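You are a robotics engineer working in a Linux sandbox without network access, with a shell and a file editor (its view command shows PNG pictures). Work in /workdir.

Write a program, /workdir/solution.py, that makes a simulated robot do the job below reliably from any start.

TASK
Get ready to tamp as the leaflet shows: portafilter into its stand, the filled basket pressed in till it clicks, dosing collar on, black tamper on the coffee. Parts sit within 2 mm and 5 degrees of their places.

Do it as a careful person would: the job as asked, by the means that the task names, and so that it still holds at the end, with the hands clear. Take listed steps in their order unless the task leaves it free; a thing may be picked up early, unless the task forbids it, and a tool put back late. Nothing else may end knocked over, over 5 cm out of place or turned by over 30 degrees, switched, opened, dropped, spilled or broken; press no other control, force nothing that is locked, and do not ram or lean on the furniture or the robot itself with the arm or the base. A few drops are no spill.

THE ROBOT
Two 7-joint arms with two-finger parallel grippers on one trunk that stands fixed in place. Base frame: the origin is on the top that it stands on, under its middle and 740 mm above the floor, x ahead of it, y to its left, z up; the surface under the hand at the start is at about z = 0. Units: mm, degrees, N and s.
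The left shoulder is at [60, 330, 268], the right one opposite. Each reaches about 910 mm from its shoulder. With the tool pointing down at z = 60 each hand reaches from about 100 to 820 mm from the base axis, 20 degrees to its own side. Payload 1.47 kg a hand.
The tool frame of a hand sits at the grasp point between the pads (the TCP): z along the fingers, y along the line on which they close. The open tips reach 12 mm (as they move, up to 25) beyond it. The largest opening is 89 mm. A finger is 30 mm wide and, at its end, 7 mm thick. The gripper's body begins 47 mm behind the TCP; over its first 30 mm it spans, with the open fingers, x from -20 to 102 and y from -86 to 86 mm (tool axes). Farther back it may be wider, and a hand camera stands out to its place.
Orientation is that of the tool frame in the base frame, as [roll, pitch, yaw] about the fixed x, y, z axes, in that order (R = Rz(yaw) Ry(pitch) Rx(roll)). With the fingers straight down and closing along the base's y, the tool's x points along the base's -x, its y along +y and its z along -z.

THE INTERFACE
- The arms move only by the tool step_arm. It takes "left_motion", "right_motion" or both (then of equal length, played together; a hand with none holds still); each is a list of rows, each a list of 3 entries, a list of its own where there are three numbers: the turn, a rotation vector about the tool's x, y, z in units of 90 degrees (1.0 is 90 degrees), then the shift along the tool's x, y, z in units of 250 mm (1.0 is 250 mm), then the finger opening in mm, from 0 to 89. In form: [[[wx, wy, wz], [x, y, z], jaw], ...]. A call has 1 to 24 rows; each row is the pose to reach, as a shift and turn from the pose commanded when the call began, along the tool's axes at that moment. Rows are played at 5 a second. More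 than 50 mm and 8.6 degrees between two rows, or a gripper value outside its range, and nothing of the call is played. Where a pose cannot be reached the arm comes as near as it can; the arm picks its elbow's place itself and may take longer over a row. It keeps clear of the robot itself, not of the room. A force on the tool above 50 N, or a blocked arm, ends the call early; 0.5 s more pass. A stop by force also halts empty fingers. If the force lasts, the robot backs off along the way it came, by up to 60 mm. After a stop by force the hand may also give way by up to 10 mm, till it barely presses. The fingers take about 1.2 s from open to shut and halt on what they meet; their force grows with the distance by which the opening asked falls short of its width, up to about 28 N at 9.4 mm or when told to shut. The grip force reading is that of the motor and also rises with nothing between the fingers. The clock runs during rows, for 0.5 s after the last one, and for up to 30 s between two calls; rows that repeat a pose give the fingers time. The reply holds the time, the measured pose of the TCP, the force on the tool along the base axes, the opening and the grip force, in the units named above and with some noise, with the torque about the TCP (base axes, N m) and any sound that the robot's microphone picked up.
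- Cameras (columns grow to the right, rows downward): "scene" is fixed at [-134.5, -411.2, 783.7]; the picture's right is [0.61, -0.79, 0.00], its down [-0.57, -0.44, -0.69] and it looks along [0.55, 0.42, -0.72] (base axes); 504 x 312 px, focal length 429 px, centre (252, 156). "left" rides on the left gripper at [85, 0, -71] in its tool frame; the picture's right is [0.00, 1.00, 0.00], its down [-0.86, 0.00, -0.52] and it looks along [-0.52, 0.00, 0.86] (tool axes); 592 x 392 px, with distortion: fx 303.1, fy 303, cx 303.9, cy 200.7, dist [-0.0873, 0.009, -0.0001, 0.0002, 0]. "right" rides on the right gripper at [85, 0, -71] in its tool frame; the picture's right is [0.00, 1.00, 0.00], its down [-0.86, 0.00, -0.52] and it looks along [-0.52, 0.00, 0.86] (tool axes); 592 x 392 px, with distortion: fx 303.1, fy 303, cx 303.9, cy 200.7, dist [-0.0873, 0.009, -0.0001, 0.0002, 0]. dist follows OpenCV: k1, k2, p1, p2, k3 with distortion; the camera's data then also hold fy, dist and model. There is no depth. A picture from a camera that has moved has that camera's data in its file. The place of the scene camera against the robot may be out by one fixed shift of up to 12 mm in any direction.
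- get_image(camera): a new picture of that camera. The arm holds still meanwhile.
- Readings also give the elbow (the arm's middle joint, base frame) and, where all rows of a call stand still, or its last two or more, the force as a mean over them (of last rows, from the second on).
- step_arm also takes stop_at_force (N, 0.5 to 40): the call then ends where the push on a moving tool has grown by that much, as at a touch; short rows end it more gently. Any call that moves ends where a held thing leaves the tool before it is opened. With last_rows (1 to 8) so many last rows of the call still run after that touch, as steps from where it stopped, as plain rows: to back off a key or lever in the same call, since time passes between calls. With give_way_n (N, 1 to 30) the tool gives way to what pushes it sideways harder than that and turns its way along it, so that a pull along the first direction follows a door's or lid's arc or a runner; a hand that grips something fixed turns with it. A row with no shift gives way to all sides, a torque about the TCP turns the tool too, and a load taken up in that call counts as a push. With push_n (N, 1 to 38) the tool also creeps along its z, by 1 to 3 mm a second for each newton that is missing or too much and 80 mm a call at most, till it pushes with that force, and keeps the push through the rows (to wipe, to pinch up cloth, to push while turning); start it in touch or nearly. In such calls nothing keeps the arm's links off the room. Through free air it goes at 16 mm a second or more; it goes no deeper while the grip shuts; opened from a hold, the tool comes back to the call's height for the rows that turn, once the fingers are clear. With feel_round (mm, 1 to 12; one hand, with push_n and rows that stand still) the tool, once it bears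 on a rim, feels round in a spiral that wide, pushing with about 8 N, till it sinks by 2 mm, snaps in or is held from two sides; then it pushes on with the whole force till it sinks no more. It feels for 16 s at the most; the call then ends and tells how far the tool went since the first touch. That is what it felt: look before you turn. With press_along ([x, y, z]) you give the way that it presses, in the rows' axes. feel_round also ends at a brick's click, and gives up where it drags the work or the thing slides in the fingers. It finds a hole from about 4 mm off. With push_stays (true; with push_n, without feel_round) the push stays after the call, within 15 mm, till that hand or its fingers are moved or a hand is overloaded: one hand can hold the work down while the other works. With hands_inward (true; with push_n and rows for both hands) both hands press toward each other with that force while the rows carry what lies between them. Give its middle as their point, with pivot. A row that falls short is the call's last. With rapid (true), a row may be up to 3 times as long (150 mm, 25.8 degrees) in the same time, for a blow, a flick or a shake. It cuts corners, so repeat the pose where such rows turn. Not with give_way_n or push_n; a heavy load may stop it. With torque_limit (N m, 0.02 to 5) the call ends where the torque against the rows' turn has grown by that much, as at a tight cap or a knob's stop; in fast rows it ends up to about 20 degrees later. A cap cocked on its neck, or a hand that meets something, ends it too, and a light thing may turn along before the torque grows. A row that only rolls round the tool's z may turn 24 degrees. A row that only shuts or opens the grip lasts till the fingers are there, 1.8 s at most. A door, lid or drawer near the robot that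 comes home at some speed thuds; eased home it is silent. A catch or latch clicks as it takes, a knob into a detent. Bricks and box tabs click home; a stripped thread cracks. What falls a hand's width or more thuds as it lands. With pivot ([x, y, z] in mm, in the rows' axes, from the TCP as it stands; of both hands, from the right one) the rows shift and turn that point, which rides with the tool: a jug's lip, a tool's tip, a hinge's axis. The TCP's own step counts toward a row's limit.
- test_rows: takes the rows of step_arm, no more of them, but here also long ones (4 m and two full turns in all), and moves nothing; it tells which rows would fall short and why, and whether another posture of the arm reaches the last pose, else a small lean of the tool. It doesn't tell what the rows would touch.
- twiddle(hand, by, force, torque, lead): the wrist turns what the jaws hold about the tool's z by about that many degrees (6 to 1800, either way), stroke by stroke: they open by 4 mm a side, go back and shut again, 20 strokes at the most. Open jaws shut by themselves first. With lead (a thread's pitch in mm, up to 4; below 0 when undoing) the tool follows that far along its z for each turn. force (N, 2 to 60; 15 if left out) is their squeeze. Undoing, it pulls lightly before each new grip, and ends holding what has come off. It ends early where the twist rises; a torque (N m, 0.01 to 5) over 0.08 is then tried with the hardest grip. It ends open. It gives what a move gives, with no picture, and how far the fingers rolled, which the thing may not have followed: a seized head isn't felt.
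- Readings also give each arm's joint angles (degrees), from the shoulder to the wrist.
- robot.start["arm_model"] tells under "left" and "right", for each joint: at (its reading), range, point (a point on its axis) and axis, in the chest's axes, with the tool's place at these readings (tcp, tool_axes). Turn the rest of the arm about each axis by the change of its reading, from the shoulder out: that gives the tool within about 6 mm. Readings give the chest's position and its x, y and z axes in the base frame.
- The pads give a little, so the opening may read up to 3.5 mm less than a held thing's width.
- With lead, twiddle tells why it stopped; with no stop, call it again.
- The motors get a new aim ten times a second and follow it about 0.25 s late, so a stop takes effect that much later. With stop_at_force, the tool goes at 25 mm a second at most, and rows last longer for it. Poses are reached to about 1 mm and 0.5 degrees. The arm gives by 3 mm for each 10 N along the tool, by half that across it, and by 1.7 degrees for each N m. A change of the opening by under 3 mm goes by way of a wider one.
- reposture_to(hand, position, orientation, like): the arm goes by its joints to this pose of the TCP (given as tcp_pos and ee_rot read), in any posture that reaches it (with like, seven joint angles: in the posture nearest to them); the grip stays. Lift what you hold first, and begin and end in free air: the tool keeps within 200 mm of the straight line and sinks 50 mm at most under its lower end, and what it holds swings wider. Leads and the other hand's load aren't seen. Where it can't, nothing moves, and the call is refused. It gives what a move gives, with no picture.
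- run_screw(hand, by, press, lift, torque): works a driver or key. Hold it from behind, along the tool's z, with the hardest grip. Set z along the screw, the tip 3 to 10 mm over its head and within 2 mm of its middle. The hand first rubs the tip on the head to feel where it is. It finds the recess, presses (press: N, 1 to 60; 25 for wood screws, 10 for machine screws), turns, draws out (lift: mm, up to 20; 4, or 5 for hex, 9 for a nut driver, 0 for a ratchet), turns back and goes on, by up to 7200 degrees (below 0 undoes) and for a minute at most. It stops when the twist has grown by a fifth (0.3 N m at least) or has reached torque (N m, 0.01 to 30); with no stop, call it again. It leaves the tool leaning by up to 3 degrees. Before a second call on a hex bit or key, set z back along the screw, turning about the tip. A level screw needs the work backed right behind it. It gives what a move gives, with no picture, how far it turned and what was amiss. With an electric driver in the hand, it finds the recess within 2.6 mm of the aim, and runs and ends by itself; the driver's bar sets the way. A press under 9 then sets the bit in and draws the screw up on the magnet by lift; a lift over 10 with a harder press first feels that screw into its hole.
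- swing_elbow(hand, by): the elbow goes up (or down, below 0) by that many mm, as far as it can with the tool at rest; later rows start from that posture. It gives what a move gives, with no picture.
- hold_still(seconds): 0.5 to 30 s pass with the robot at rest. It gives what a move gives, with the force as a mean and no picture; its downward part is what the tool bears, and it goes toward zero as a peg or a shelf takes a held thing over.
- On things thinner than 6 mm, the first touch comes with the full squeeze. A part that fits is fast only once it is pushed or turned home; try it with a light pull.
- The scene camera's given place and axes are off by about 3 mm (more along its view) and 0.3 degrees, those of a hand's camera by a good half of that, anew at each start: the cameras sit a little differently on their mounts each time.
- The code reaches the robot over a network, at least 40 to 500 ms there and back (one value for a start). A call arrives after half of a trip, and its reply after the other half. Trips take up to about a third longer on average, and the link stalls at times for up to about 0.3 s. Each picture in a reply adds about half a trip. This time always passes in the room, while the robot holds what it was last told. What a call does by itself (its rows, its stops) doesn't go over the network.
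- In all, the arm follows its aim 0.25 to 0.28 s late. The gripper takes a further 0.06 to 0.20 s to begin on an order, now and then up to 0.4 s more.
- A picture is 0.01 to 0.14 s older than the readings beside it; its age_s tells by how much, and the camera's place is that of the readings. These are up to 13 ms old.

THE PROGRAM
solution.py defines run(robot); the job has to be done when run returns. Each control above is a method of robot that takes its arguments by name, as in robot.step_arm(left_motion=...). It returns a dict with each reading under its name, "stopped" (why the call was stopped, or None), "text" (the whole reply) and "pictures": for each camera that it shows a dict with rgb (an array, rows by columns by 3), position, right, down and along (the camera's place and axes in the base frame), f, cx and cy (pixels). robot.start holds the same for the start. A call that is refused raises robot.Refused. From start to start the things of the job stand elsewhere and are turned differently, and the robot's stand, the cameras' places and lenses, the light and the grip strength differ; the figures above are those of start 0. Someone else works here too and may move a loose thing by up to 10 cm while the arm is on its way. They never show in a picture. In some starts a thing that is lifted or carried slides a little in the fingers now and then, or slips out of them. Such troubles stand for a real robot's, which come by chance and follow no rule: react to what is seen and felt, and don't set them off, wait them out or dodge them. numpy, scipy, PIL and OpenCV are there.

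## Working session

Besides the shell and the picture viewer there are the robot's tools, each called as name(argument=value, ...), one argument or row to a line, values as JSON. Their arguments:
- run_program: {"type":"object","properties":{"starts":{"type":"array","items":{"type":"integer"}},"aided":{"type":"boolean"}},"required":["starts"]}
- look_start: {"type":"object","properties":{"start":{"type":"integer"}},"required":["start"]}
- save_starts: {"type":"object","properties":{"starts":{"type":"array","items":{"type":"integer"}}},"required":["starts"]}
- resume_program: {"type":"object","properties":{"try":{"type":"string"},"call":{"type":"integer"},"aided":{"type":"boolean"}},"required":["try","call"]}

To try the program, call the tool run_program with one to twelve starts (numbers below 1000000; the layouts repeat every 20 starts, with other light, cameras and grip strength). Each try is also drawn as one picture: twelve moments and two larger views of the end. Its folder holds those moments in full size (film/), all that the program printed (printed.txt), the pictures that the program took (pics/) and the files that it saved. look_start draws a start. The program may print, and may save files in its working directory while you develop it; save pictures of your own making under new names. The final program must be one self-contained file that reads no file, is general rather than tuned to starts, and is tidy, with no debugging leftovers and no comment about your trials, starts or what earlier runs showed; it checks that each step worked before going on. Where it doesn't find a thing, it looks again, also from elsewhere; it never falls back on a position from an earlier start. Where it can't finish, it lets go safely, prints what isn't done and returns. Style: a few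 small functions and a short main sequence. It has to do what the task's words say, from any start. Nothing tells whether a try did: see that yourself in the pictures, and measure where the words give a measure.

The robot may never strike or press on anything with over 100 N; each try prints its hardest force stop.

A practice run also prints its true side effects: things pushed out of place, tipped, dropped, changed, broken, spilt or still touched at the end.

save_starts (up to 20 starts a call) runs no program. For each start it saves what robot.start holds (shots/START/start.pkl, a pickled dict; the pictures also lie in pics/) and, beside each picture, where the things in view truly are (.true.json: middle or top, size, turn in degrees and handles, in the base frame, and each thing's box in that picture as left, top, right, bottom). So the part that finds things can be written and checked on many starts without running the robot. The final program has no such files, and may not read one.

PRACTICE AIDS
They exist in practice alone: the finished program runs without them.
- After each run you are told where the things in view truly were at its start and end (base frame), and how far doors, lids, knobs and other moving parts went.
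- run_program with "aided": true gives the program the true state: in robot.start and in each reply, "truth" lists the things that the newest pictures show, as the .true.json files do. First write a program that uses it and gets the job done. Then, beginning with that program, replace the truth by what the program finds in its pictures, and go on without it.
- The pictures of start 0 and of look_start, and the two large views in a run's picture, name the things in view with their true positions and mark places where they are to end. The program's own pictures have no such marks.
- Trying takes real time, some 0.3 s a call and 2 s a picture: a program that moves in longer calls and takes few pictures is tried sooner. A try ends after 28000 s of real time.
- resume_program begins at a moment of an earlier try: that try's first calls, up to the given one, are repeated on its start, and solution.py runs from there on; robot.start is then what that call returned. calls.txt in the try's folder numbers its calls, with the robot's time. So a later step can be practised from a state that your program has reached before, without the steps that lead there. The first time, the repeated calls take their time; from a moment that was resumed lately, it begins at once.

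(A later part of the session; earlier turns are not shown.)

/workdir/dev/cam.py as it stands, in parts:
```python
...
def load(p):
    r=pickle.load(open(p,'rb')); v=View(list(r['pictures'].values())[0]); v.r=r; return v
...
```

```bash
cd /workdir; ls; ls dev runs; cat dev/base.py; cat solution.py | tail -40
```

```text
dev
pics
runs
shots
solution.py
start0
dev:
base.py
cam.py
meas.py
mont.py

runs:
002_start0
003_start0
004_start0
005_start0
006_start0
007_start16
008_start0
008_start1
008_start10
008_start11
008_start2
008_start3
008_start4
008_start5
008_start6
008_start7
008_start8
008_start9
import pickle, time
import numpy as np
from scipy.spatial.transform import Rotation as Rot
from scipy.optimize import least_squares

class Guard:
    """Development only: hard limit on calls and on real time."""
    def __init__(s, robot, calls=400, seconds=500):
        s._r, s._n, s._t = robot, calls, time.time() + seconds
        s.start, s.Refused = robot.start, robot.Refused
    def __getattr__(s, name):
        s._n -= 1
        if s._n < 0 or time.time() > s._t: raise SystemExit('GUARD')
        return getattr(s._r, name)

Z = np.array([0, 0, 1.])
def down(yaw, lean=0.0):
    return (Rot.from_euler('z', yaw, degrees=True) * Rot.from_matrix(np.diag([-1., 1, -1])) * Rot.from_euler('y', lean, degrees=True)).as_matrix()

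class Arm:
    def __init__(s, robot, side):
        s.robot, s.side = robot, side
        s.read(robot.start); s.jaw = min(89., s.w + .2)
        s.model = {k: np.array(v, float) for k, v in (robot.start.get('arm_model') or MODEL)[side].items()}
    def fk(s, q):
        m = s.model; R, t = np.eye(3), np.array([0, 0, 268.])
        for a, p, d in zip(m['axis'], m['point'], np.radians(q - m['at'])):
            T = Rot.from_rotvec(a * d).as_matrix(); t = t + R @ (p - T @ p); R = R @ T
        return t + R @ m['tcp'], R @ m['tool_axes'].T
    def ik(s, p, R, swivel=0.):
        m = s.model; sg = 1 if s.side == 'right' else -1
        w = np.array(p) - 150 * R[:, 2] - m['point'][0]
        az = np.degrees(np.arctan2(w[1], w[0])); yaw = np.degrees(np.arctan2(R[1, 0], R[0, 0]))
        q0 = np.array([sg * az, -10, swivel, 120, 0, 60, (-sg * (yaw - az) + 180) % 360 - 180])
        lo, hi = m['range'].T
        def f(q):
            a, B = s.fk(q)
            return np.r_[a - p, 300 * Rot.from_matrix(B @ R.T).as_rotvec(), .1 * (q[2] - swivel)]
        r = least_squares(f, np.clip(q0, lo + 6, hi - 6), bounds=(lo + 5, hi - 5), max_nfev=40)
        return r.x, np.linalg.norm(r.fun[:6])
    def read(s, r):
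        s.r = r
        s.p = np.array(r[s.side + '_tcp_pos'], float)
        s.R = Rot.from_euler('xyz', r[s.side + '_ee_rot'], degrees=True).as_matrix()
        s.f = np.array(r[s.side + '_force']); s.w = r[s.side + '_grip_width']
        return r
    def rows(s, p, R, step=40., turn=8., jaw=None):
        jaw = s.jaw if jaw is None else jaw
        d = s.R.T @ (np.array(p) - s.p); w = Rot.from_matrix(s.R.T @ R).as_rotvec(degrees=True)
        n = int(max(1, min(24, np.ceil(np.linalg.norm(d) / step)), np.ceil(np.linalg.norm(w) / turn)))
        return [[list(w * k / n / 90), list(d * k / n / 250), jaw] for k in range(1, n + 1)]
    def go(s, p, R=None, jaw=None, step=40., **kw):
        R = s.R if R is None else R
        if jaw is not None: s.jaw = jaw
        r = s.read(s.robot.step_arm(**{s.side + '_motion': s.rows(p, R, step)[:24]}, **kw))
        s.show()
        return r
    def jump(s, p, R, swivel=0.):
        q, e = s.ik(np.array(p, float), R, swivel)
        try:
            s.read(s.robot.reposture_to(hand=s.side, position=list(map(float, p)), orientation=Rot.from_matrix(R).as_euler('xyz', degrees=True).tolist(), like=q.tolist()))
        except s.robot.Refused as x:
            print('REFUSED', x, q.round(), round(e, 1)); return False
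        s.show(); print('    want', q.round().tolist(), round(e, 1), 'got', s.r[s.side + '_joint angles'])
        return True
    def show(s):
        r = s.r
        print(s.side[0], r['clock'], s.p.tolist(), r[s.side + '_ee_rot'], 'F', s.f.tolist(), 'T', r[s.side + '_ft_torque'][:2], 'w', s.w, (r['stopped'] or '')[:40], [l for l in r['text'].split('\n') if not l.startswith(('stopped in', 'left_', 'right_', 'chest', 'clock', 'truth', 'left joints', 'right joints'))] or '')
    def lookpose(s, target, dist, yaw, lean=0.):
        R = down(yaw, lean)
        return np.array(target) - R @ np.array([-0.517, 0, 0.856]) * dist - R @ np.array([85., 0, -71]), R
    def look(s, *a):
        return s.go(*s.lookpose(*a))
    def pic(s, name):
        r = s.robot.get_image(camera=s.side)
        r['arm'] = dict(side=s.side, p=s.p, R=s.R, w=s.w)
        pickle.dump(r, open(name + '.pkl', 'wb'))
        return r

def truth(r):
    return {t['name']: t for t in r.get('truth', [])}

def tell(r, *keys):
    for t in r.get('truth', []):
        if any(k in t['name'] for k in keys) and 'board' not in t['name']: print('   TRUE', t['name'][:12], t['centre'], t['yaw'], t['tilt'], t['foot_top_z'])
MODEL = {'left': {'at': [39.77, -13.23, -1.73, 109.77, -0.4, 83.46, -141.85], 'range': [[-175.0, 175.0], [-116.0, 118.0], [-175.0, 175.0], [-3.0, 181.0], [-175.0, 175.0], [-95.0, 178.0], [-175.0, 175.0]], 'point': [[60.0, 330.0, 0.0], [60.0, 330.0, 0.0], [8.5, 372.9, 285.3], [48.7, 341.4, 297.3], [323.7, 126.3, 335.2], [323.7, 126.3, 335.2], [383.4, 79.4, 238.2]], 'axis': [[0.0, 0.0, -1.0], [0.6397, 0.7686, 0.0], [0.1759, -0.1464, -0.9735], [0.6168, 0.7871, -0.0069], [-0.7815, 0.6135, 0.114], [0.6175, 0.7866, 0.0], [0.0, 0.0, 1.0]], 'slides': [False, False, False, False, False, False, False], 'tcp':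 [383.4, 79.4, 88.4], 'tool_axes': [[-1.0, -0.0004, 0.0001], [-0.0004, 1.0, 0.0], [0.0, 0.0, -1.0]]}, 'right': {'at': [70.94, -47.29, -42.22, 132.45, -29.67, 86.73, -138.87], 'range': [[-175.0, 175.0], [-116.0, 118.0], [-175.0, 175.0], [-3.0, 181.0], [-175.0, 175.0], [-95.0, 178.0], [-175.0, 175.0]], 'point': [[60.0, -330.0, 0.0], [60.0, -330.0, 0.0], [-10.3, -533.5, 198.8], [31.7, -520.1, 227.4], [317.2, -321.3, 275.3], [317.2, -321.3, 275.3], [374.5, -271.3, 178.4]], 'axis': [[0.0, 0.0, 1.0], [-0.9452, 0.3265, 0.0], [-0.2399, -0.6945, 0.6783], [-0.5511, 0.6727, 0.4938], [0.7516, 0.6572, -0.0563], [-0.6582, 0.7528, -0.0005], [0.0009, 0.0001, -1.0]], 'slides': [False, False, False, False, False, False, False], 'tcp': [374.6, -271.3, 28.6], 'tool_axes': [[-1.0, -0.0007, -0.0009], [-0.0007, 1.0, 0.0001], [0.0009, 0.0001, -1.0]]}}
        q, e = s.ik(np.array(p, float), R, swivel)
        try:
            s.read(s.robot.reposture_to(hand=s.side, position=list(map(float, p)), orientation=Rot.from_matrix(R).as_euler('xyz', degrees=True).tolist(), like=q.tolist()))
        except s.robot.Refused as x:
            print('REFUSED', x, q.round(), round(e, 1)); return False
        s.show(); print('    want', q.round().tolist(), round(e, 1), 'got', s.r[s.side + '_joint angles'])
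        return True
    def show(s):
        r = s.r
        print(s.side[0], r['clock'], s.p.tolist(), r[s.side + '_ee_rot'], 'F', s.f.tolist(), 'T', r[s.side + '_ft_torque'][:2], 'w', s.w, (r['stopped'] or '')[:40], [l for l in r['text'].split('\n') if not l.startswith(('stopped in', 'left_', 'right_', 'chest', 'clock', 'truth', 'left joints', 'right joints'))] or '')
    def lookpose(s, target, dist, yaw, lean=0.):
        R = down(yaw, lean)
        return np.array(target) - R @ np.array([-0.517, 0, 0.856]) * dist - R @ np.array([85., 0, -71]), R
    def look(s, *a):
        return s.go(*s.lookpose(*a))
    def pic(s, name):
        r = s.robot.get_image(camera=s.side)
        r['arm'] = dict(side=s.side, p=s.p, R=s.R, w=s.w)
        pickle.dump(r, open(name + '.pkl', 'wb'))
        return r

def truth(r):
    return {t['name']: t for t in r.get('truth', [])}

def tell(r, *keys):
    for t in r.get('truth', []):
        if any(k in t['name'] for k in keys) and 'board' not in t['name']: print('   TRUE', t['name'][:12], t['centre'], t['yaw'], t['tilt'], t['foot_top_z'])
MODEL = {'left': {'at': [39.77, -13.23, -1.73, 109.77, -0.4, 83.46, -141.85], 'range': [[-175.0, 175.0], [-116.0, 118.0], [-175.0, 175.0], [-3.0, 181.0], [-175.0, 175.0], [-95.0, 178.0], [-175.0, 175.0]], 'point': [[60.0, 330.0, 0.0], [60.0, 330.0, 0.0], [8.5, 372.9, 285.3], [48.7, 341.4, 297.3], [323.7, 126.3, 335.2], [323.7, 126.3, 335.2], [383.4, 79.4, 238.2]], 'axis': [[0.0, 0.0, -1.0], [0.6397, 0.7686, 0.0], [0.1759, -0.1464, -0.9735], [0.6168, 0.7871, -0.0069], [-0.7815, 0.6135, 0.114], [0.6175, 0.7866, 0.0], [0.0, 0.0, 1.0]], 'slides': [False, False, False, False, False, False, False], 'tcp': [383.4, 79.4, 88.4], 'tool_axes': [[-1.0, -0.0004, 0.0001], [-0.0004, 1.0, 0.0], [0.0, 0.0, -1.0]]}, 'right':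 {'at': [70.94, -47.29, -42.22, 132.45, -29.67, 86.73, -138.87], 'range': [[-175.0, 175.0], [-116.0, 118.0], [-175.0, 175.0], [-3.0, 181.0], [-175.0, 175.0], [-95.0, 178.0], [-175.0, 175.0]], 'point': [[60.0, -330.0, 0.0], [60.0, -330.0, 0.0], [-10.3, -533.5, 198.8], [31.7, -520.1, 227.4], [317.2, -321.3, 275.3], [317.2, -321.3, 275.3], [374.5, -271.3, 178.4]], 'axis': [[0.0, 0.0, 1.0], [-0.9452, 0.3265, 0.0], [-0.2399, -0.6945, 0.6783], [-0.5511, 0.6727, 0.4938], [0.7516, 0.6572, -0.0563], [-0.6582, 0.7528, -0.0005], [0.0009, 0.0001, -1.0]], 'slides': [False, False, False, False, False, False, False], 'tcp': [374.6, -271.3, 28.6], 'tool_axes': [[-1.0, -0.0007, -0.0009], [-0.0007, 1.0, 0.0001], [0.0009, 0.0001, -1.0]]}}

def run(robot):
    robot = Guard(robot, 30, 120)
    L, A = Arm(robot, 'left'), Arm(robot, 'right')
    out = {'start': {k: v for k, v in robot.start.items() if k != 'pictures'}}
    def shot(arm, name, p, yaw, lean):
        arm.jump(p, down(yaw, lean))
        r = robot.get_image(camera=arm.side)
        out[name] = dict(side=arm.side, pic=r['pictures'][arm.side], reply={k: v for k, v in arm.r.items() if k != 'pictures'}, truth=r['truth'])
    shot(L, 'L1', [330, 290, 370], -90, 15)
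    shot(A, 'R1', [330, -290, 370], 90, 15)
    pickle.dump(out, open('survey.pkl', 'wb'))
```

```bash
cd /workdir; cat dev/cam.py dev/meas.py dev/mont.py; cat shots/0/pics/*scene.true.json 2>/dev/null | head -60; ls shots/0 shots/0/pics
```

```text
import pickle,cv2,numpy as np
from scipy.spatial.transform import Rotation as Rot
class View:
    def __init__(s,p):
        s.rgb=p['rgb']; s.pos=np.array(p['position'],float)
        A=np.array([p['right'],p['down'],p['along']],float)
        u,_,vt=np.linalg.svd(A); s.A=u@vt
        s.K=np.array([[p['f'],0,p['cx']],[0,p.get('fy',p['f']),p['cy']],[0,0,1.]]); s.d=np.array(p.get('dist',np.zeros(5)),float)
    def project(s,P):
        c=(np.asarray(P,float)-s.pos)@s.A.T
        x,y=c[...,0]/c[...,2],c[...,1]/c[...,2]; r2=x*x+y*y; k1,k2,p1,p2,k3=s.d
        g=1+r2*(k1+r2*(k2+r2*k3))
        return np.stack([s.K[0,0]*(x*g+2*p1*x*y+p2*(r2+2*x*x))+s.K[0,2], s.K[1,1]*(y*g+p1*(r2+2*y*y)+2*p2*x*y)+s.K[1,2]],-1)
    def ray(s,uv):
        n=cv2.undistortPoints(np.array(uv,float).reshape(-1,1,2),s.K,s.d).reshape(-1,2)
        return np.c_[n,np.ones(len(n))]@s.A
    def onz(s,uv,z):
        r=s.ray(uv); return s.pos+r*((z-s.pos[2])/r[:,2])[:,None]
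def load(p):
    r=pickle.load(open(p,'rb')); v=View(list(r['pictures'].values())[0]); v.r=r; return v
def tri(obs):
    A=np.zeros((3,3));b=np.zeros(3)
    for v,uv in obs:
        d=v.ray(uv)[0]; d/=np.linalg.norm(d); M=np.eye(3)-np.outer(d,d); A+=M;b+=M@v.pos
    P=np.linalg.solve(A,b); return P.round(1),[np.round(v.project(P)-uv,1) for v,uv in obs]
import sys; sys.path.insert(0,'dev')
from cam import *
from scipy.ndimage import map_coordinates, gaussian_filter
from scipy.optimize import least_squares
NOM=np.array([[0,1,0],[-.856,0,-.517],[-.517,0,.856]])
def prep(v):
    im=v.rgb.astype(float)
    gx=np.stack([gaussian_filter(im[...,c],.8,order=(0,1)) for c in range(3)],-1); gy=np.stack([gaussian_filter(im[...,c],.8,order=(1,0)) for c in range(3)],-1)
    v.T=np.stack([(gx*gx).sum(-1),(gx*gy).sum(-1),(gy*gy).sum(-1)]); v.Rt=v.A.T@NOM; v.pos0=v.pos.copy(); return v
def strength(v,uv,n):
    t=[map_coordinates(a,[uv[...,1],uv[...,0]],order=1) for a in v.T]
    return np.sqrt(np.maximum(t[0]*n[...,0]**2+2*t[1]*n[...,0]*n[...,1]+t[2]*n[...,1]**2,0))
def normals(v,P,T):
    uv=v.project(P); t=v.project(P+.1*T)-uv; t/=np.linalg.norm(t,axis=-1,keepdims=True); return uv,np.stack([-t[...,1],t[...,0]],-1)
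def circle(c,r,z,a=np.radians(np.arange(0,360,4))):
    return np.c_[c[0]+r*np.cos(a),c[1]+r*np.sin(a),np.full(len(a),z)],np.c_[-np.sin(a),np.cos(a),0*a]
def edges(v,P,T,W):
    uv,n=normals(v,P,T); s=np.arange(-W,W+.01,.1)
    g=strength(v,uv[:,None]+s[:,None]*n[:,None],n[:,None]); k=g.argmax(1)
    ok=(k>0)&(k<len(s)-1)&(g.max(1)>4)
    return uv+s[k,None]*n,n,ok
def adjust(views,model,x0,Ws=(5,4,3,2,2,1.5)):
    x=np.array(x0,float)
    for W in Ws:
        E=[edges(v,*model(x,v),W) for v in views]
        def f(x): return np.concatenate([((v.project(model(x,v)[0])-e)*n).sum(1)[ok] for v,(e,n,ok) in zip(views,E)]+[1e-2*(x-x0)])
        r=least_squares(f,x,loss='cauchy',f_scale=.5); x=r.x
    return x,np.median(np.abs(r.fun))
def V(run,n,off=(0,0,0)):
    import glob
    v=prep(load(glob.glob(f'runs/{run:03d}_*/{n}.pkl')[0])); v.pos=v.pos+v.Rt@np.array(off); return v
def rz(views,c,rs,zs,Rm=np.eye(3)):
    out=np.zeros((len(zs),len(rs)))
    for v in views:
        for i,z in enumerate(zs):
            a=np.radians(np.arange(0,360,4)); u=np.c_[np.cos(a),np.sin(a),0*a]
            P=(rs[:,None,None]*u+[0,0,z])@Rm.T+c; T=np.c_[-np.sin(a),np.cos(a),0*a]@Rm.T
            uv,n=normals(v,P,T[None]); g=strength(v,uv,n); out[i]+=(g/(g+8)).mean(1)
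    return out/len(views)
oL,oR=(0.23,-1.7,1.02),(1.37,-.71,1.84)
def rings(L):
    def m(x,v):
        c=[circle(x[:2],r,z,*a) for r,z,*a in L]; return np.concatenate([k[0] for k in c]),np.concatenate([k[1] for k in c])
    return m
def seg(a,b,n):
    a,b=np.array(a,float),np.array(b,float); return a+np.linspace(0,1,n)[:,None]*(b-a),np.tile((b-a)/np.linalg.norm(b-a),(n,1))
def cat(L): return np.concatenate([l[0] for l in L]),np.concatenate([l[1] for l in L])
def fingers(g=(15,-14.24,44.4,52.09,10.59,10.56)):
    xf,xb,yi,yo,z1,z2=g; L=[]
    for s in (-1,1):
        L+=[seg([xf,s*47.5,z1],[xf,s*51,z1],5),seg([11,s*yi,z2],[-11,s*yi,z2],12),seg([xb,s*yi,8],[xb,s*yi,-18],12),seg([xf,s*yo,9],[xf,s*yo,0],10)]
    return cat(L)
def mount(v,x):
    if not hasattr(v,'A0'): v.A0=v.A.copy()
    v.pos=v.pos0+v.Rt@x[:3]; v.A=Rot.from_rotvec(x[3:6],degrees=True).as_matrix()@v.A0
def W(run,n):
    v=V(run,n)
    left=(v.r['arm']['side']=='left') if 'arm' in v.r else ('left' in v.r['pictures'])
    b,o=((.7,.35,.1),(-.3,-.9,.9)) if left else ((-.55,1.1,-.35),(1.8,.2,2.1))
    v.pos=v.pos-b+v.Rt@np.array(o); v.pos0=v.pos.copy(); return v
def silh(prof,cam):
    P,T=[],[]
    rho,ph=np.hypot(*cam[:2]),np.arctan2(cam[1],cam[0])
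    for (r0,z0),(r1,z1) in zip(prof[:-1],prof[1:]):
        for t in (.2,.5,.8):
            r,z=r0+t*(r1-r0),z0+t*(z1-z0); c=np.clip((r+(r1-r0)/(z1-z0)*(cam[2]-z))/rho,-1,1)
            for s in (-1,1):
                a=ph+s*np.arccos(c); P.append([r*np.cos(a),r*np.sin(a),z]); d=np.array([(r1-r0)*np.cos(a),(r1-r0)*np.sin(a),z1-z0]); T.append(d/np.linalg.norm(d))
    return np.array(P),np.array(T)
def show(views,model,name,size=300,cols=5):
    tiles=[]
    for v in views:
        uv=v.project(model(v)[0]); c=(uv.min(0)+uv.max(0))/2; h=(uv.max(0)-uv.min(0)).max()*.56; k=size/2/h
        M=np.array([[k,0,size/2-k*c[0]],[0,k,size/2-k*c[1]]]); im=cv2.warpAffine(v.rgb[...,::-1],M,(size,size),flags=cv2.INTER_CUBIC); im=(255*(im/255.)**.7).astype(np.uint8)
        for u in uv: cv2.circle(im,tuple(np.round((M[:,:2]@u+M[:,2])*16).astype(int)),14,(0,255,0),-1,cv2.LINE_AA,4)
        tiles.append(im)
    while len(tiles)%cols: tiles.append(tiles[0]*0)
    cv2.imwrite(name,np.vstack([np.hstack(tiles[i:i+cols]) for i in range(0,len(tiles),cols)]))
import sys,pickle,cv2,numpy as np
def load(p):
    if p.endswith('.pkl'):
        r=pickle.load(open(p,'rb')); return list(r['pictures'].values())[0]['rgb'][...,::-1].copy()
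    return cv2.imread(p)
out,cols,scale=sys.argv[1],int(sys.argv[2]),float(sys.argv[3])
ims=[]
for p in sys.argv[4:]:
    im=cv2.resize(load(p),(int(592*scale),int(392*scale)),interpolation=cv2.INTER_CUBIC)
    cv2.putText(im,p.split('/')[-1],(5,20),0,0.6,(0,255,255),1); ims.append(im)
while len(ims)%cols: ims.append(np.zeros_like(ims[0]))
cv2.imwrite(out,np.vstack([np.hstack(ims[i:i+cols]) for i in range(0,len(ims),cols)]))
{"time_s": 0.0, "things": [{"name": "tamping stand", "centre": [353.0, 9.0, 28.0], "size": [110.0, 205.0, 56.0], "yaw": -101.0, "tilt": 0, "foot_top_z": [0.0, 56.0], "box": [185, 148, 281, 223]}, {"name": "bottomless portafilter", "centre": [325.0, 278.0, 21.0], "size": [84.0, 199.0, 26.0], "yaw": -81.0, "tilt": 0, "foot_top_z": [8.0, 34.0], "box": [116, 111, 175, 167]}, {"name": "dosing collar", "centre": [426.0, -137.0, 22.0], "size": [76.0, 76.0, 28.0], "yaw": 150.0, "tilt": 0, "foot_top_z": [8.0, 36.0], "box": [287, 174, 321, 207]}, {"name": "black tamper", "centre": [385.0, -313.0, 49.0], "size": [57.0, 57.0, 88.0], "yaw": 158.0, "tilt": 13, "foot_top_z": [-2.0, 100.0], "box": [348, 218, 386, 258]}, {"name": "filled coffee basket", "centre": [260.0, -238.0, 20.0], "size": [68.0, 68.0, 24.0], "yaw": -66.0, "tilt": 0, "foot_top_z": [8.0, 32.0], "box": [285, 249, 321, 280]}, {"name": "tamping fittings board", "centre": [340.0, -190.0, 4.0], "size": [210.0, 250.0, 8.0], "yaw": -90.0, "tilt": 0, "foot_top_z": [0.0, 8.0], "box": [229, 174, 374, 287]}, {"name": "empty filter basket", "centre": [280.0, -138.0, 20.0], "size": [68.0, 68.0, 24.0], "yaw": -90.0, "tilt": 0, "foot_top_z": [8.0, 32.0], "box": [251, 218, 284, 249]}, {"name": "tamping leaflet", "centre": [598.0, 1.0, 133.0], "size": [420.0, 193.0, 265.0], "yaw": -92.0, "tilt": 0, "foot_top_z": [0.0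, 265.0], "box": [212, 5, 383, 191]}, {"name": "tamping parts board", "centre": [340.0, 210.0, 4.0], "size": [210.0, 250.0, 8.0], "yaw": -90.0, "tilt": 0, "foot_top_z": [0.0, 8.0], "box": [103, 109, 232, 203]}]}shots/0:
pics
start.pkl

shots/0/pics:
000_left.json
000_left.png
000_left.true.json
000_right.json
000_right.png
000_right.true.json
000_scene.json
000_scene.png
000_scene.true.json
```

run_program(
  starts=[12,13,14,15,16,17,18,19],
  aided=true,
)

```text
start 12: the program ran to its end; ended at 13 s after 4 calls; force stops 0; side effects: none; picture: runs/009_start12/film.png
truly, at the start (base frame, mm): tamping stand middle [371.0, 2.0, 28.0], turned 82.0 degrees; bottomless portafilter middle [303.0, 297.0, 21.0], turned -149.0 degrees; dosing collar middle [132.0, -172.0, 14.0], turned -87.0 degrees; black tamper middle [347.0, -320.0, 49.0], turned -115.0 degrees; filled coffee basket middle [234.0, -280.0, 20.0], turned -146.0 degrees; tamping leaflet middle [610.0, 64.0, 133.0], turned -90.0 degrees; tamping fittings board middle [348.0, -195.0, 4.0], turned -91.0 degrees; tamping parts board middle [350.0, 226.0, 4.0], turned -79.0 degrees; empty filter basket middle [289.0, -142.0, 20.0], turned -91.0 degrees
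truly, at the end (base frame, mm): tamping stand middle [371.0, 2.0, 28.0], turned 82.0 degrees; bottomless portafilter middle [303.0, 297.0, 21.0], turned -149.0 degrees; dosing collar middle [132.0, -172.0, 14.0], turned -87.0 degrees; black tamper middle [347.0, -320.0, 49.0], turned -115.0 degrees; filled coffee basket middle [234.0, -280.0, 20.0], turned -146.0 degrees; tamping parts board middle [350.0, 226.0, 4.0], turned -79.0 degrees; tamping fittings board middle [348.0, -195.0, 4.0], turned -91.0 degrees; empty filter basket middle [289.0, -142.0, 20.0], turned -91.0 degrees
l 5.8 [330.1, 290.2, 370.3] [180.0, -15.0, 89.9] F [0.2, -0.9, 0.5] T [0.0, -0.01] w 88.9  
    want [21.0, -36.0, 0.0, 126.0, -14.0, 96.0, 111.0] 0.0 got [18.4, -35.7, 2.0, 125.5, -13.0, 95.3, 109.2]
r 12.4 [329.9, -289.9, 370.1] [-179.8, -15.1, -89.9] F [-0.2, 0.3, -0.4] T [0.01, -0.02] w 88.8  
    want [21.0, -36.0, 0.0, 126.0, -14.0, 96.0, 111.0] 0.0 got [17.9, -36.0, 2.3, 125.8, -12.9, 95.1, 109.0]

start 13: the program ran to its end; ended at 12 s after 4 calls; force stops 0; side effects: none; picture: runs/009_start13/film.png
truly, at the start (base frame, mm): tamping stand middle [313.0, 13.0, 28.0], turned -100.0 degrees; bottomless portafilter middle [237.0, 202.0, 19.0], turned 87.0 degrees; dosing collar middle [406.0, -165.0, 22.0], turned -99.0 degrees; black tamper middle [366.0, -288.0, 52.0], turned -57.0 degrees; filled coffee basket middle [225.0, -306.0, 17.0], turned -176.0 degrees; tamping leaflet middle [603.0, 26.0, 133.0], turned -90.0 degrees; tamping fittings board middle [344.0, -206.0, 4.0], turned -99.0 degrees; empty filter basket middle [292.0, -146.0, 20.0], turned -99.0 degrees; tamping parts board middle [363.0, 212.0, 4.0], turned -89.0 degrees
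truly, at the end (base frame, mm): tamping stand middle [313.0, 13.0, 28.0], turned -100.0 degrees; bottomless portafilter middle [237.0, 202.0, 19.0], turned 87.0 degrees; dosing collar middle [406.0, -165.0, 22.0], turned -99.0 degrees; black tamper middle [366.0, -288.0, 52.0], turned -57.0 degrees; filled coffee basket middle [225.0, -306.0, 17.0], turned -176.0 degrees; tamping parts board middle [363.0, 212.0, 4.0], turned -89.0 degrees; tamping fittings board middle [344.0, -206.0, 4.0], turned -99.0 degrees; empty filter basket middle [292.0, -146.0, 20.0], turned -99.0 degrees
l 5.7 [329.6, 289.9, 369.4] [179.8, -15.1, 90.2] F [-0.1, 0.3, -0.1] T [0.01, 0.02] w 88.7  
    want [21.0, -36.0, 0.0, 126.0, -14.0, 96.0, 111.0] 0.0 got [18.5, -36.0, 2.0, 125.8, -13.1, 95.1, 109.6]
r 11.6 [330.5, -290.1, 370.1] [-179.8, -14.9, -89.9] F [0.5, -0.3, -0.3] T [-0.01, 0.0] w 88.6  
    want [21.0, -36.0, 0.0, 126.0, -14.0, 96.0, 111.0] 0.0 got [18.7, -35.9, 1.7, 125.7, -13.1, 95.1, 109.3]

start 14: the program ran to its end; ended at 10 s after 4 calls; force stops 0; side effects: none; picture: runs/009_start14/film.png
truly, at the start (base frame, mm): tamping stand middle [223.0, 0.0, 28.0], turned -82.0 degrees; bottomless portafilter middle [247.0, 216.0, 21.0], turned 39.0 degrees; dosing collar middle [440.0, -142.0, 22.0], turned -132.0 degrees; black tamper middle [386.0, -293.0, 52.0], turned 104.0 degrees; filled coffee basket middle [263.0, -258.0, 20.0], turned -22.0 degrees; tamping leaflet middle [617.0, 18.0, 133.0], turned -89.0 degrees; tamping parts board middle [335.0, 213.0, 4.0], turned -86.0 degrees; tamping fittings board middle [340.0, -190.0, 4.0], turned -90.0 degrees; empty filter basket middle [280.0, -138.0, 20.0], turned -90.0 degrees
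truly, at the end (base frame, mm): tamping stand middle [223.0, 0.0, 28.0], turned -82.0 degrees; bottomless portafilter middle [247.0, 216.0, 21.0], turned 39.0 degrees; dosing collar middle [440.0, -142.0, 22.0], turned -132.0 degrees; black tamper middle [386.0, -293.0, 52.0], turned 104.0 degrees; filled coffee basket middle [263.0, -258.0, 20.0], turned -22.0 degrees; tamping parts board middle [335.0, 213.0, 4.0], turned -86.0 degrees; tamping fittings board middle [340.0, -190.0, 4.0], turned -90.0 degrees; empty filter basket middle [280.0, -138.0, 20.0], turned -90.0 degrees
l 6.0 [330.0, 289.4, 369.8] [180.0, -15.1, 89.9] F [0.5, -0.2, -0.4] T [0.01, 0.01] w 88.6  
    want [21.0, -36.0, 0.0, 126.0, -14.0, 96.0, 111.0] 0.0 got [18.0, -35.7, 2.4, 125.6, -12.9, 95.2, 109.2]
r 9.1 [330.6, -290.1, 369.7] [-179.9, -14.8, -90.2] F [0.1, -0.4, -0.5] T [0.0, -0.01] w 88.8  
    want [21.0, -36.0, 0.0, 126.0, -14.0, 96.0, 111.0] 0.0 got [18.8, -35.9, 1.6, 125.7, -13.0, 95.1, 109.5]

start 15: the program ran to its end; ended at 13 s after 4 calls; force stops 0; side effects: none; picture: runs/009_start15/film.png
truly, at the start (base frame, mm): tamping stand middle [331.0, 17.0, 28.0], turned -92.0 degrees; bottomless portafilter middle [332.0, 288.0, 21.0], turned -102.0 degrees; dosing collar middle [371.0, -104.0, 22.0], turned 167.0 degrees; black tamper middle [370.0, -202.0, 52.0], turned -46.0 degrees; filled coffee basket middle [240.0, -253.0, 20.0], turned 25.0 degrees; tamping parts board middle [340.0, 202.0, 4.0], turned -87.0 degrees; tamping leaflet middle [607.0, -45.0, 133.0], turned -86.0 degrees; tamping fittings board middle [340.0, -190.0, 4.0], turned -90.0 degrees; empty filter basket middle [280.0, -138.0, 20.0], turned -90.0 degrees
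truly, at the end (base frame, mm): tamping stand middle [331.0, 17.0, 28.0], turned -92.0 degrees; bottomless portafilter middle [332.0, 288.0, 21.0], turned -102.0 degrees; dosing collar middle [371.0, -104.0, 22.0], turned 167.0 degrees; black tamper middle [370.0, -202.0, 52.0], turned -46.0 degrees; filled coffee basket middle [240.0, -253.0, 20.0], turned 25.0 degrees; tamping parts board middle [340.0, 202.0, 4.0], turned -87.0 degrees; tamping fittings board middle [340.0, -190.0, 4.0], turned -90.0 degrees; empty filter basket middle [280.0, -138.0, 20.0], turned -90.0 degrees
l 5.8 [330.0, 289.8, 370.6] [-179.8, -14.9, 90.1] F [0.4, 0.5, 0.1] T [0.0, 0.01] w 88.6  
    want [21.0, -36.0, 0.0, 126.0, -14.0, 96.0, 111.0] 0.0 got [18.3, -35.6, 2.0, 125.3, -12.8, 95.4, 109.3]
r 12.4 [330.1, -289.9, 369.9] [179.9, -15.1, -89.8] F [-0.8, -0.3, -0.7] T [0.0, 0.0] w 88.6  
    want [21.0, -36.0, 0.0, 126.0, -14.0, 96.0, 111.0] 0.0 got [18.8, -35.7, 1.8, 125.5, -13.2, 95.4, 109.4]

start 16: the program ran to its end; ended at 12 s after 4 calls; force stops 0; side effects: none; picture: runs/009_start16/film.png
truly, at the start (base frame, mm): tamping stand middle [310.0, -34.0, 28.0], turned -78.0 degrees; bottomless portafilter middle [204.0, 223.0, 21.0], turned 21.0 degrees; dosing collar middle [357.0, -166.0, 22.0], turned -175.0 degrees; black tamper middle [410.0, -272.0, 52.0], turned 161.0 degrees; filled coffee basket middle [89.0, -210.0, 12.0], turned 8.0 degrees; tamping leaflet middle [560.0, -40.0, 133.0], turned -90.0 degrees; tamping fittings board middle [290.0, -240.0, 4.0], turned -90.0 degrees; empty filter basket middle [230.0, -188.0, 20.0], turned -90.0 degrees; tamping parts board middle [294.0, 176.0, 4.0], turned -93.0 degrees
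truly, at the end (base frame, mm): tamping stand middle [310.0, -34.0, 28.0], turned -78.0 degrees; bottomless portafilter middle [204.0, 223.0, 21.0], turned 21.0 degrees; dosing collar middle [357.0, -166.0, 22.0], turned -175.0 degrees; black tamper middle [410.0, -272.0, 52.0], turned 161.0 degrees; filled coffee basket middle [89.0, -210.0, 12.0], turned 8.0 degrees; tamping fittings board middle [290.0, -240.0, 4.0], turned -90.0 degrees; empty filter basket middle [230.0, -188.0, 20.0], turned -90.0 degrees; tamping parts board middle [294.0, 176.0, 4.0], turned -93.0 degrees; tamping leaflet middle [560.0, -40.0, 133.0], turned -90.0 degrees
l 5.7 [329.7, 290.7, 370.1] [-179.9, -14.9, 90.1] F [0.2, 0.7, 0.5] T [0.0, -0.01] w 88.9  
    want [21.0, -36.0, 0.0, 126.0, -14.0, 96.0, 111.0] 0.0 got [18.6, -35.8, 1.7, 125.6, -13.0, 95.4, 109.4]
r 11.9 [330.1, -290.6, 370.3] [-179.8, -15.1, -89.8] F [0.8, 0.7, -0.4] T [-0.02, -0.02] w 88.9  
    want [21.0, -36.0, 0.0, 126.0, -14.0, 96.0, 111.0] 0.0 got [17.5, -36.0, 2.6, 125.8, -12.8, 95.0, 108.8]

start 17: the program ran to its end; ended at 12 s after 4 calls; force stops 0; side effects: none; picture: runs/009_start17/film.png
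truly, at the start (base frame, mm): tamping stand middle [282.0, 24.0, 28.0], turned -89.0 degrees; bottomless portafilter middle [303.0, 312.0, 21.0], turned 124.0 degrees; dosing collar middle [388.0, -94.0, 20.0], turned -91.0 degrees; black tamper middle [364.0, -202.0, 52.0], turned -157.0 degrees; filled coffee basket middle [195.0, -243.0, 20.0], turned -35.0 degrees; tamping fittings board middle [285.0, -186.0, 4.0], turned -90.0 degrees; tamping leaflet middle [560.0, 10.0, 133.0], turned -90.0 degrees; empty filter basket middle [225.0, -133.0, 20.0], turned -90.0 degrees; tamping parts board middle [311.0, 229.0, 4.0], turned -83.0 degrees
truly, at the end (base frame, mm): tamping stand middle [282.0, 24.0, 28.0], turned -89.0 degrees; bottomless portafilter middle [303.0, 312.0, 21.0], turned 124.0 degrees; dosing collar middle [388.0, -94.0, 20.0], turned -91.0 degrees; black tamper middle [364.0, -202.0, 52.0], turned -157.0 degrees; filled coffee basket middle [195.0, -243.0, 20.0], turned -35.0 degrees; tamping parts board middle [311.0, 229.0, 4.0], turned -83.0 degrees; tamping fittings board middle [285.0, -186.0, 4.0], turned -90.0 degrees; empty filter basket middle [225.0, -133.0, 20.0], turned -90.0 degrees
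l 5.7 [330.0, 290.0, 370.2] [-180.0, -14.9, 90.0] F [0.2, -0.5, -0.4] T [0.0, 0.02] w 88.9  
    want [21.0, -36.0, 0.0, 126.0, -14.0, 96.0, 111.0] 0.0 got [18.7, -35.8, 1.7, 125.6, -13.0, 95.3, 109.4]
r 11.9 [329.7, -290.2, 369.9] [180.0, -15.0, -90.1] F [0.0, 0.0, 0.8] T [-0.03, -0.04] w 88.6  
    want [21.0, -36.0, 0.0, 126.0, -14.0, 96.0, 111.0] 0.0 got [18.7, -35.9, 1.7, 125.7, -13.1, 95.3, 109.5]

start 18: the program ran to its end; ended at 13 s after 4 calls; force stops 0; side effects: none; picture: runs/009_start18/film.png
truly, at the start (base frame, mm): tamping stand middle [351.0, 10.0, 28.0], turned -91.0 degrees; bottomless portafilter middle [260.0, 335.0, 19.0], turned -9.0 degrees; dosing collar middle [223.0, -328.0, 18.0], turned -132.0 degrees; black tamper middle [470.0, -276.0, 52.0], turned -44.0 degrees; filled coffee basket middle [172.0, -197.0, 12.0], turned -117.0 degrees; tamping leaflet middle [609.0, 24.0, 133.0], turned -88.0 degrees; tamping parts board middle [347.0, 220.0, 4.0], turned -88.0 degrees; tamping fittings board middle [359.0, -193.0, 4.0], turned -89.0 degrees; empty filter basket middle [298.0, -142.0, 20.0], turned -89.0 degrees
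truly, at the end (base frame, mm): tamping stand middle [351.0, 10.0, 28.0], turned -91.0 degrees; bottomless portafilter middle [260.0, 335.0, 19.0], turned -9.0 degrees; dosing collar middle [223.0, -328.0, 18.0], turned -132.0 degrees; black tamper middle [470.0, -276.0, 52.0], turned -44.0 degrees; filled coffee basket middle [172.0, -197.0, 12.0], turned -117.0 degrees; tamping parts board middle [347.0, 220.0, 4.0], turned -88.0 degrees; tamping fittings board middle [359.0, -193.0, 4.0], turned -89.0 degrees; empty filter basket middle [298.0, -142.0, 20.0], turned -89.0 degrees
l 5.8 [330.2, 290.0, 369.8] [-179.9, -15.0, 89.9] F [-0.3, -0.1, -0.1] T [-0.03, -0.02] w 88.7  
    want [21.0, -36.0, 0.0, 126.0, -14.0, 96.0, 111.0] 0.0 got [18.9, -35.7, 1.6, 125.6, -13.1, 95.3, 109.4]
r 12.1 [330.1, -290.5, 370.3] [-179.8, -15.2, -89.9] F [0.2, 0.1, 0.6] T [0.0, 0.01] w 88.8  
    want [21.0, -36.0, 0.0, 126.0, -14.0, 96.0, 111.0] 0.0 got [18.2, -35.9, 2.2, 125.7, -13.1, 95.2, 109.2]

start 19: the program ran to its end; ended at 12 s after 4 calls; force stops 0; side effects: none; picture: runs/009_start19/film.png
truly, at the start (base frame, mm): tamping stand middle [322.0, 18.0, 28.0], turned -83.0 degrees; bottomless portafilter middle [243.0, 324.0, 19.0], turned -37.0 degrees; dosing collar middle [426.0, -107.0, 22.0], turned -173.0 degrees; black tamper middle [426.0, -235.0, 52.0], turned -136.0 degrees; filled coffee basket middle [247.0, -264.0, 20.0], turned 95.0 degrees; tamping leaflet middle [596.0, 81.0, 133.0], turned -94.0 degrees; tamping parts board middle [330.0, 228.0, 4.0], turned -89.0 degrees; tamping fittings board middle [340.0, -190.0, 4.0], turned -90.0 degrees; empty filter basket middle [280.0, -138.0, 20.0], turned -90.0 degrees
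truly, at the end (base frame, mm): tamping stand middle [322.0, 18.0, 28.0], turned -83.0 degrees; bottomless portafilter middle [243.0, 324.0, 19.0], turned -37.0 degrees; dosing collar middle [426.0, -107.0, 22.0], turned -173.0 degrees; black tamper middle [426.0, -235.0, 52.0], turned -136.0 degrees; filled coffee basket middle [247.0, -264.0, 20.0], turned 95.0 degrees; tamping parts board middle [330.0, 228.0, 4.0], turned -89.0 degrees; tamping fittings board middle [340.0, -190.0, 4.0], turned -90.0 degrees; empty filter basket middle [280.0, -138.0, 20.0], turned -90.0 degrees; tamping leaflet middle [596.0, 81.0, 133.0], turned -94.0 degrees
l 5.6 [329.6, 290.0, 369.8] [-179.9, -14.9, 90.2] F [0.0, -0.1, 0.3] T [0.0, 0.01] w 88.8  
    want [21.0, -36.0, 0.0, 126.0, -14.0, 96.0, 111.0] 0.0 got [17.7, -35.8, 2.4, 125.6, -12.7, 95.2, 109.2]
r 11.4 [330.3, -289.9, 369.5] [180.0, -15.0, -90.0] F [-0.5, -0.7, 0.1] T [0.0, -0.05] w 88.9  
    want [21.0, -36.0, 0.0, 125.0, -14.0, 96.0, 111.0] 0.0 got [17.9, -35.7, 2.3, 125.6, -12.8, 95.1, 109.2]
```

```bash
cd /workdir; cat > dev/m2.py <<'E'
import sys,pickle,cv2,numpy as np,glob
ims=[]
for s in map(int,sys.argv[2:]):
    d=pickle.load(open(sorted(glob.glob(f'runs/00[89]_start{s}/survey.pkl'))[-1],'rb'))
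    row=[]
    for k in ('L1','R1'):
        im=d[k]['pic']['rgb'][...,::-1].copy(); cv2.putText(im,f'{s}{k}',(5,20),0,.6,(0,255,255),1); row.append(im)
    ims.append(np.hstack(row))
cv2.imwrite(sys.argv[1],np.vstack(ims))
E
python3 dev/m2.py pics/a.png 0 1 2 3
```

```text
(no output)
```

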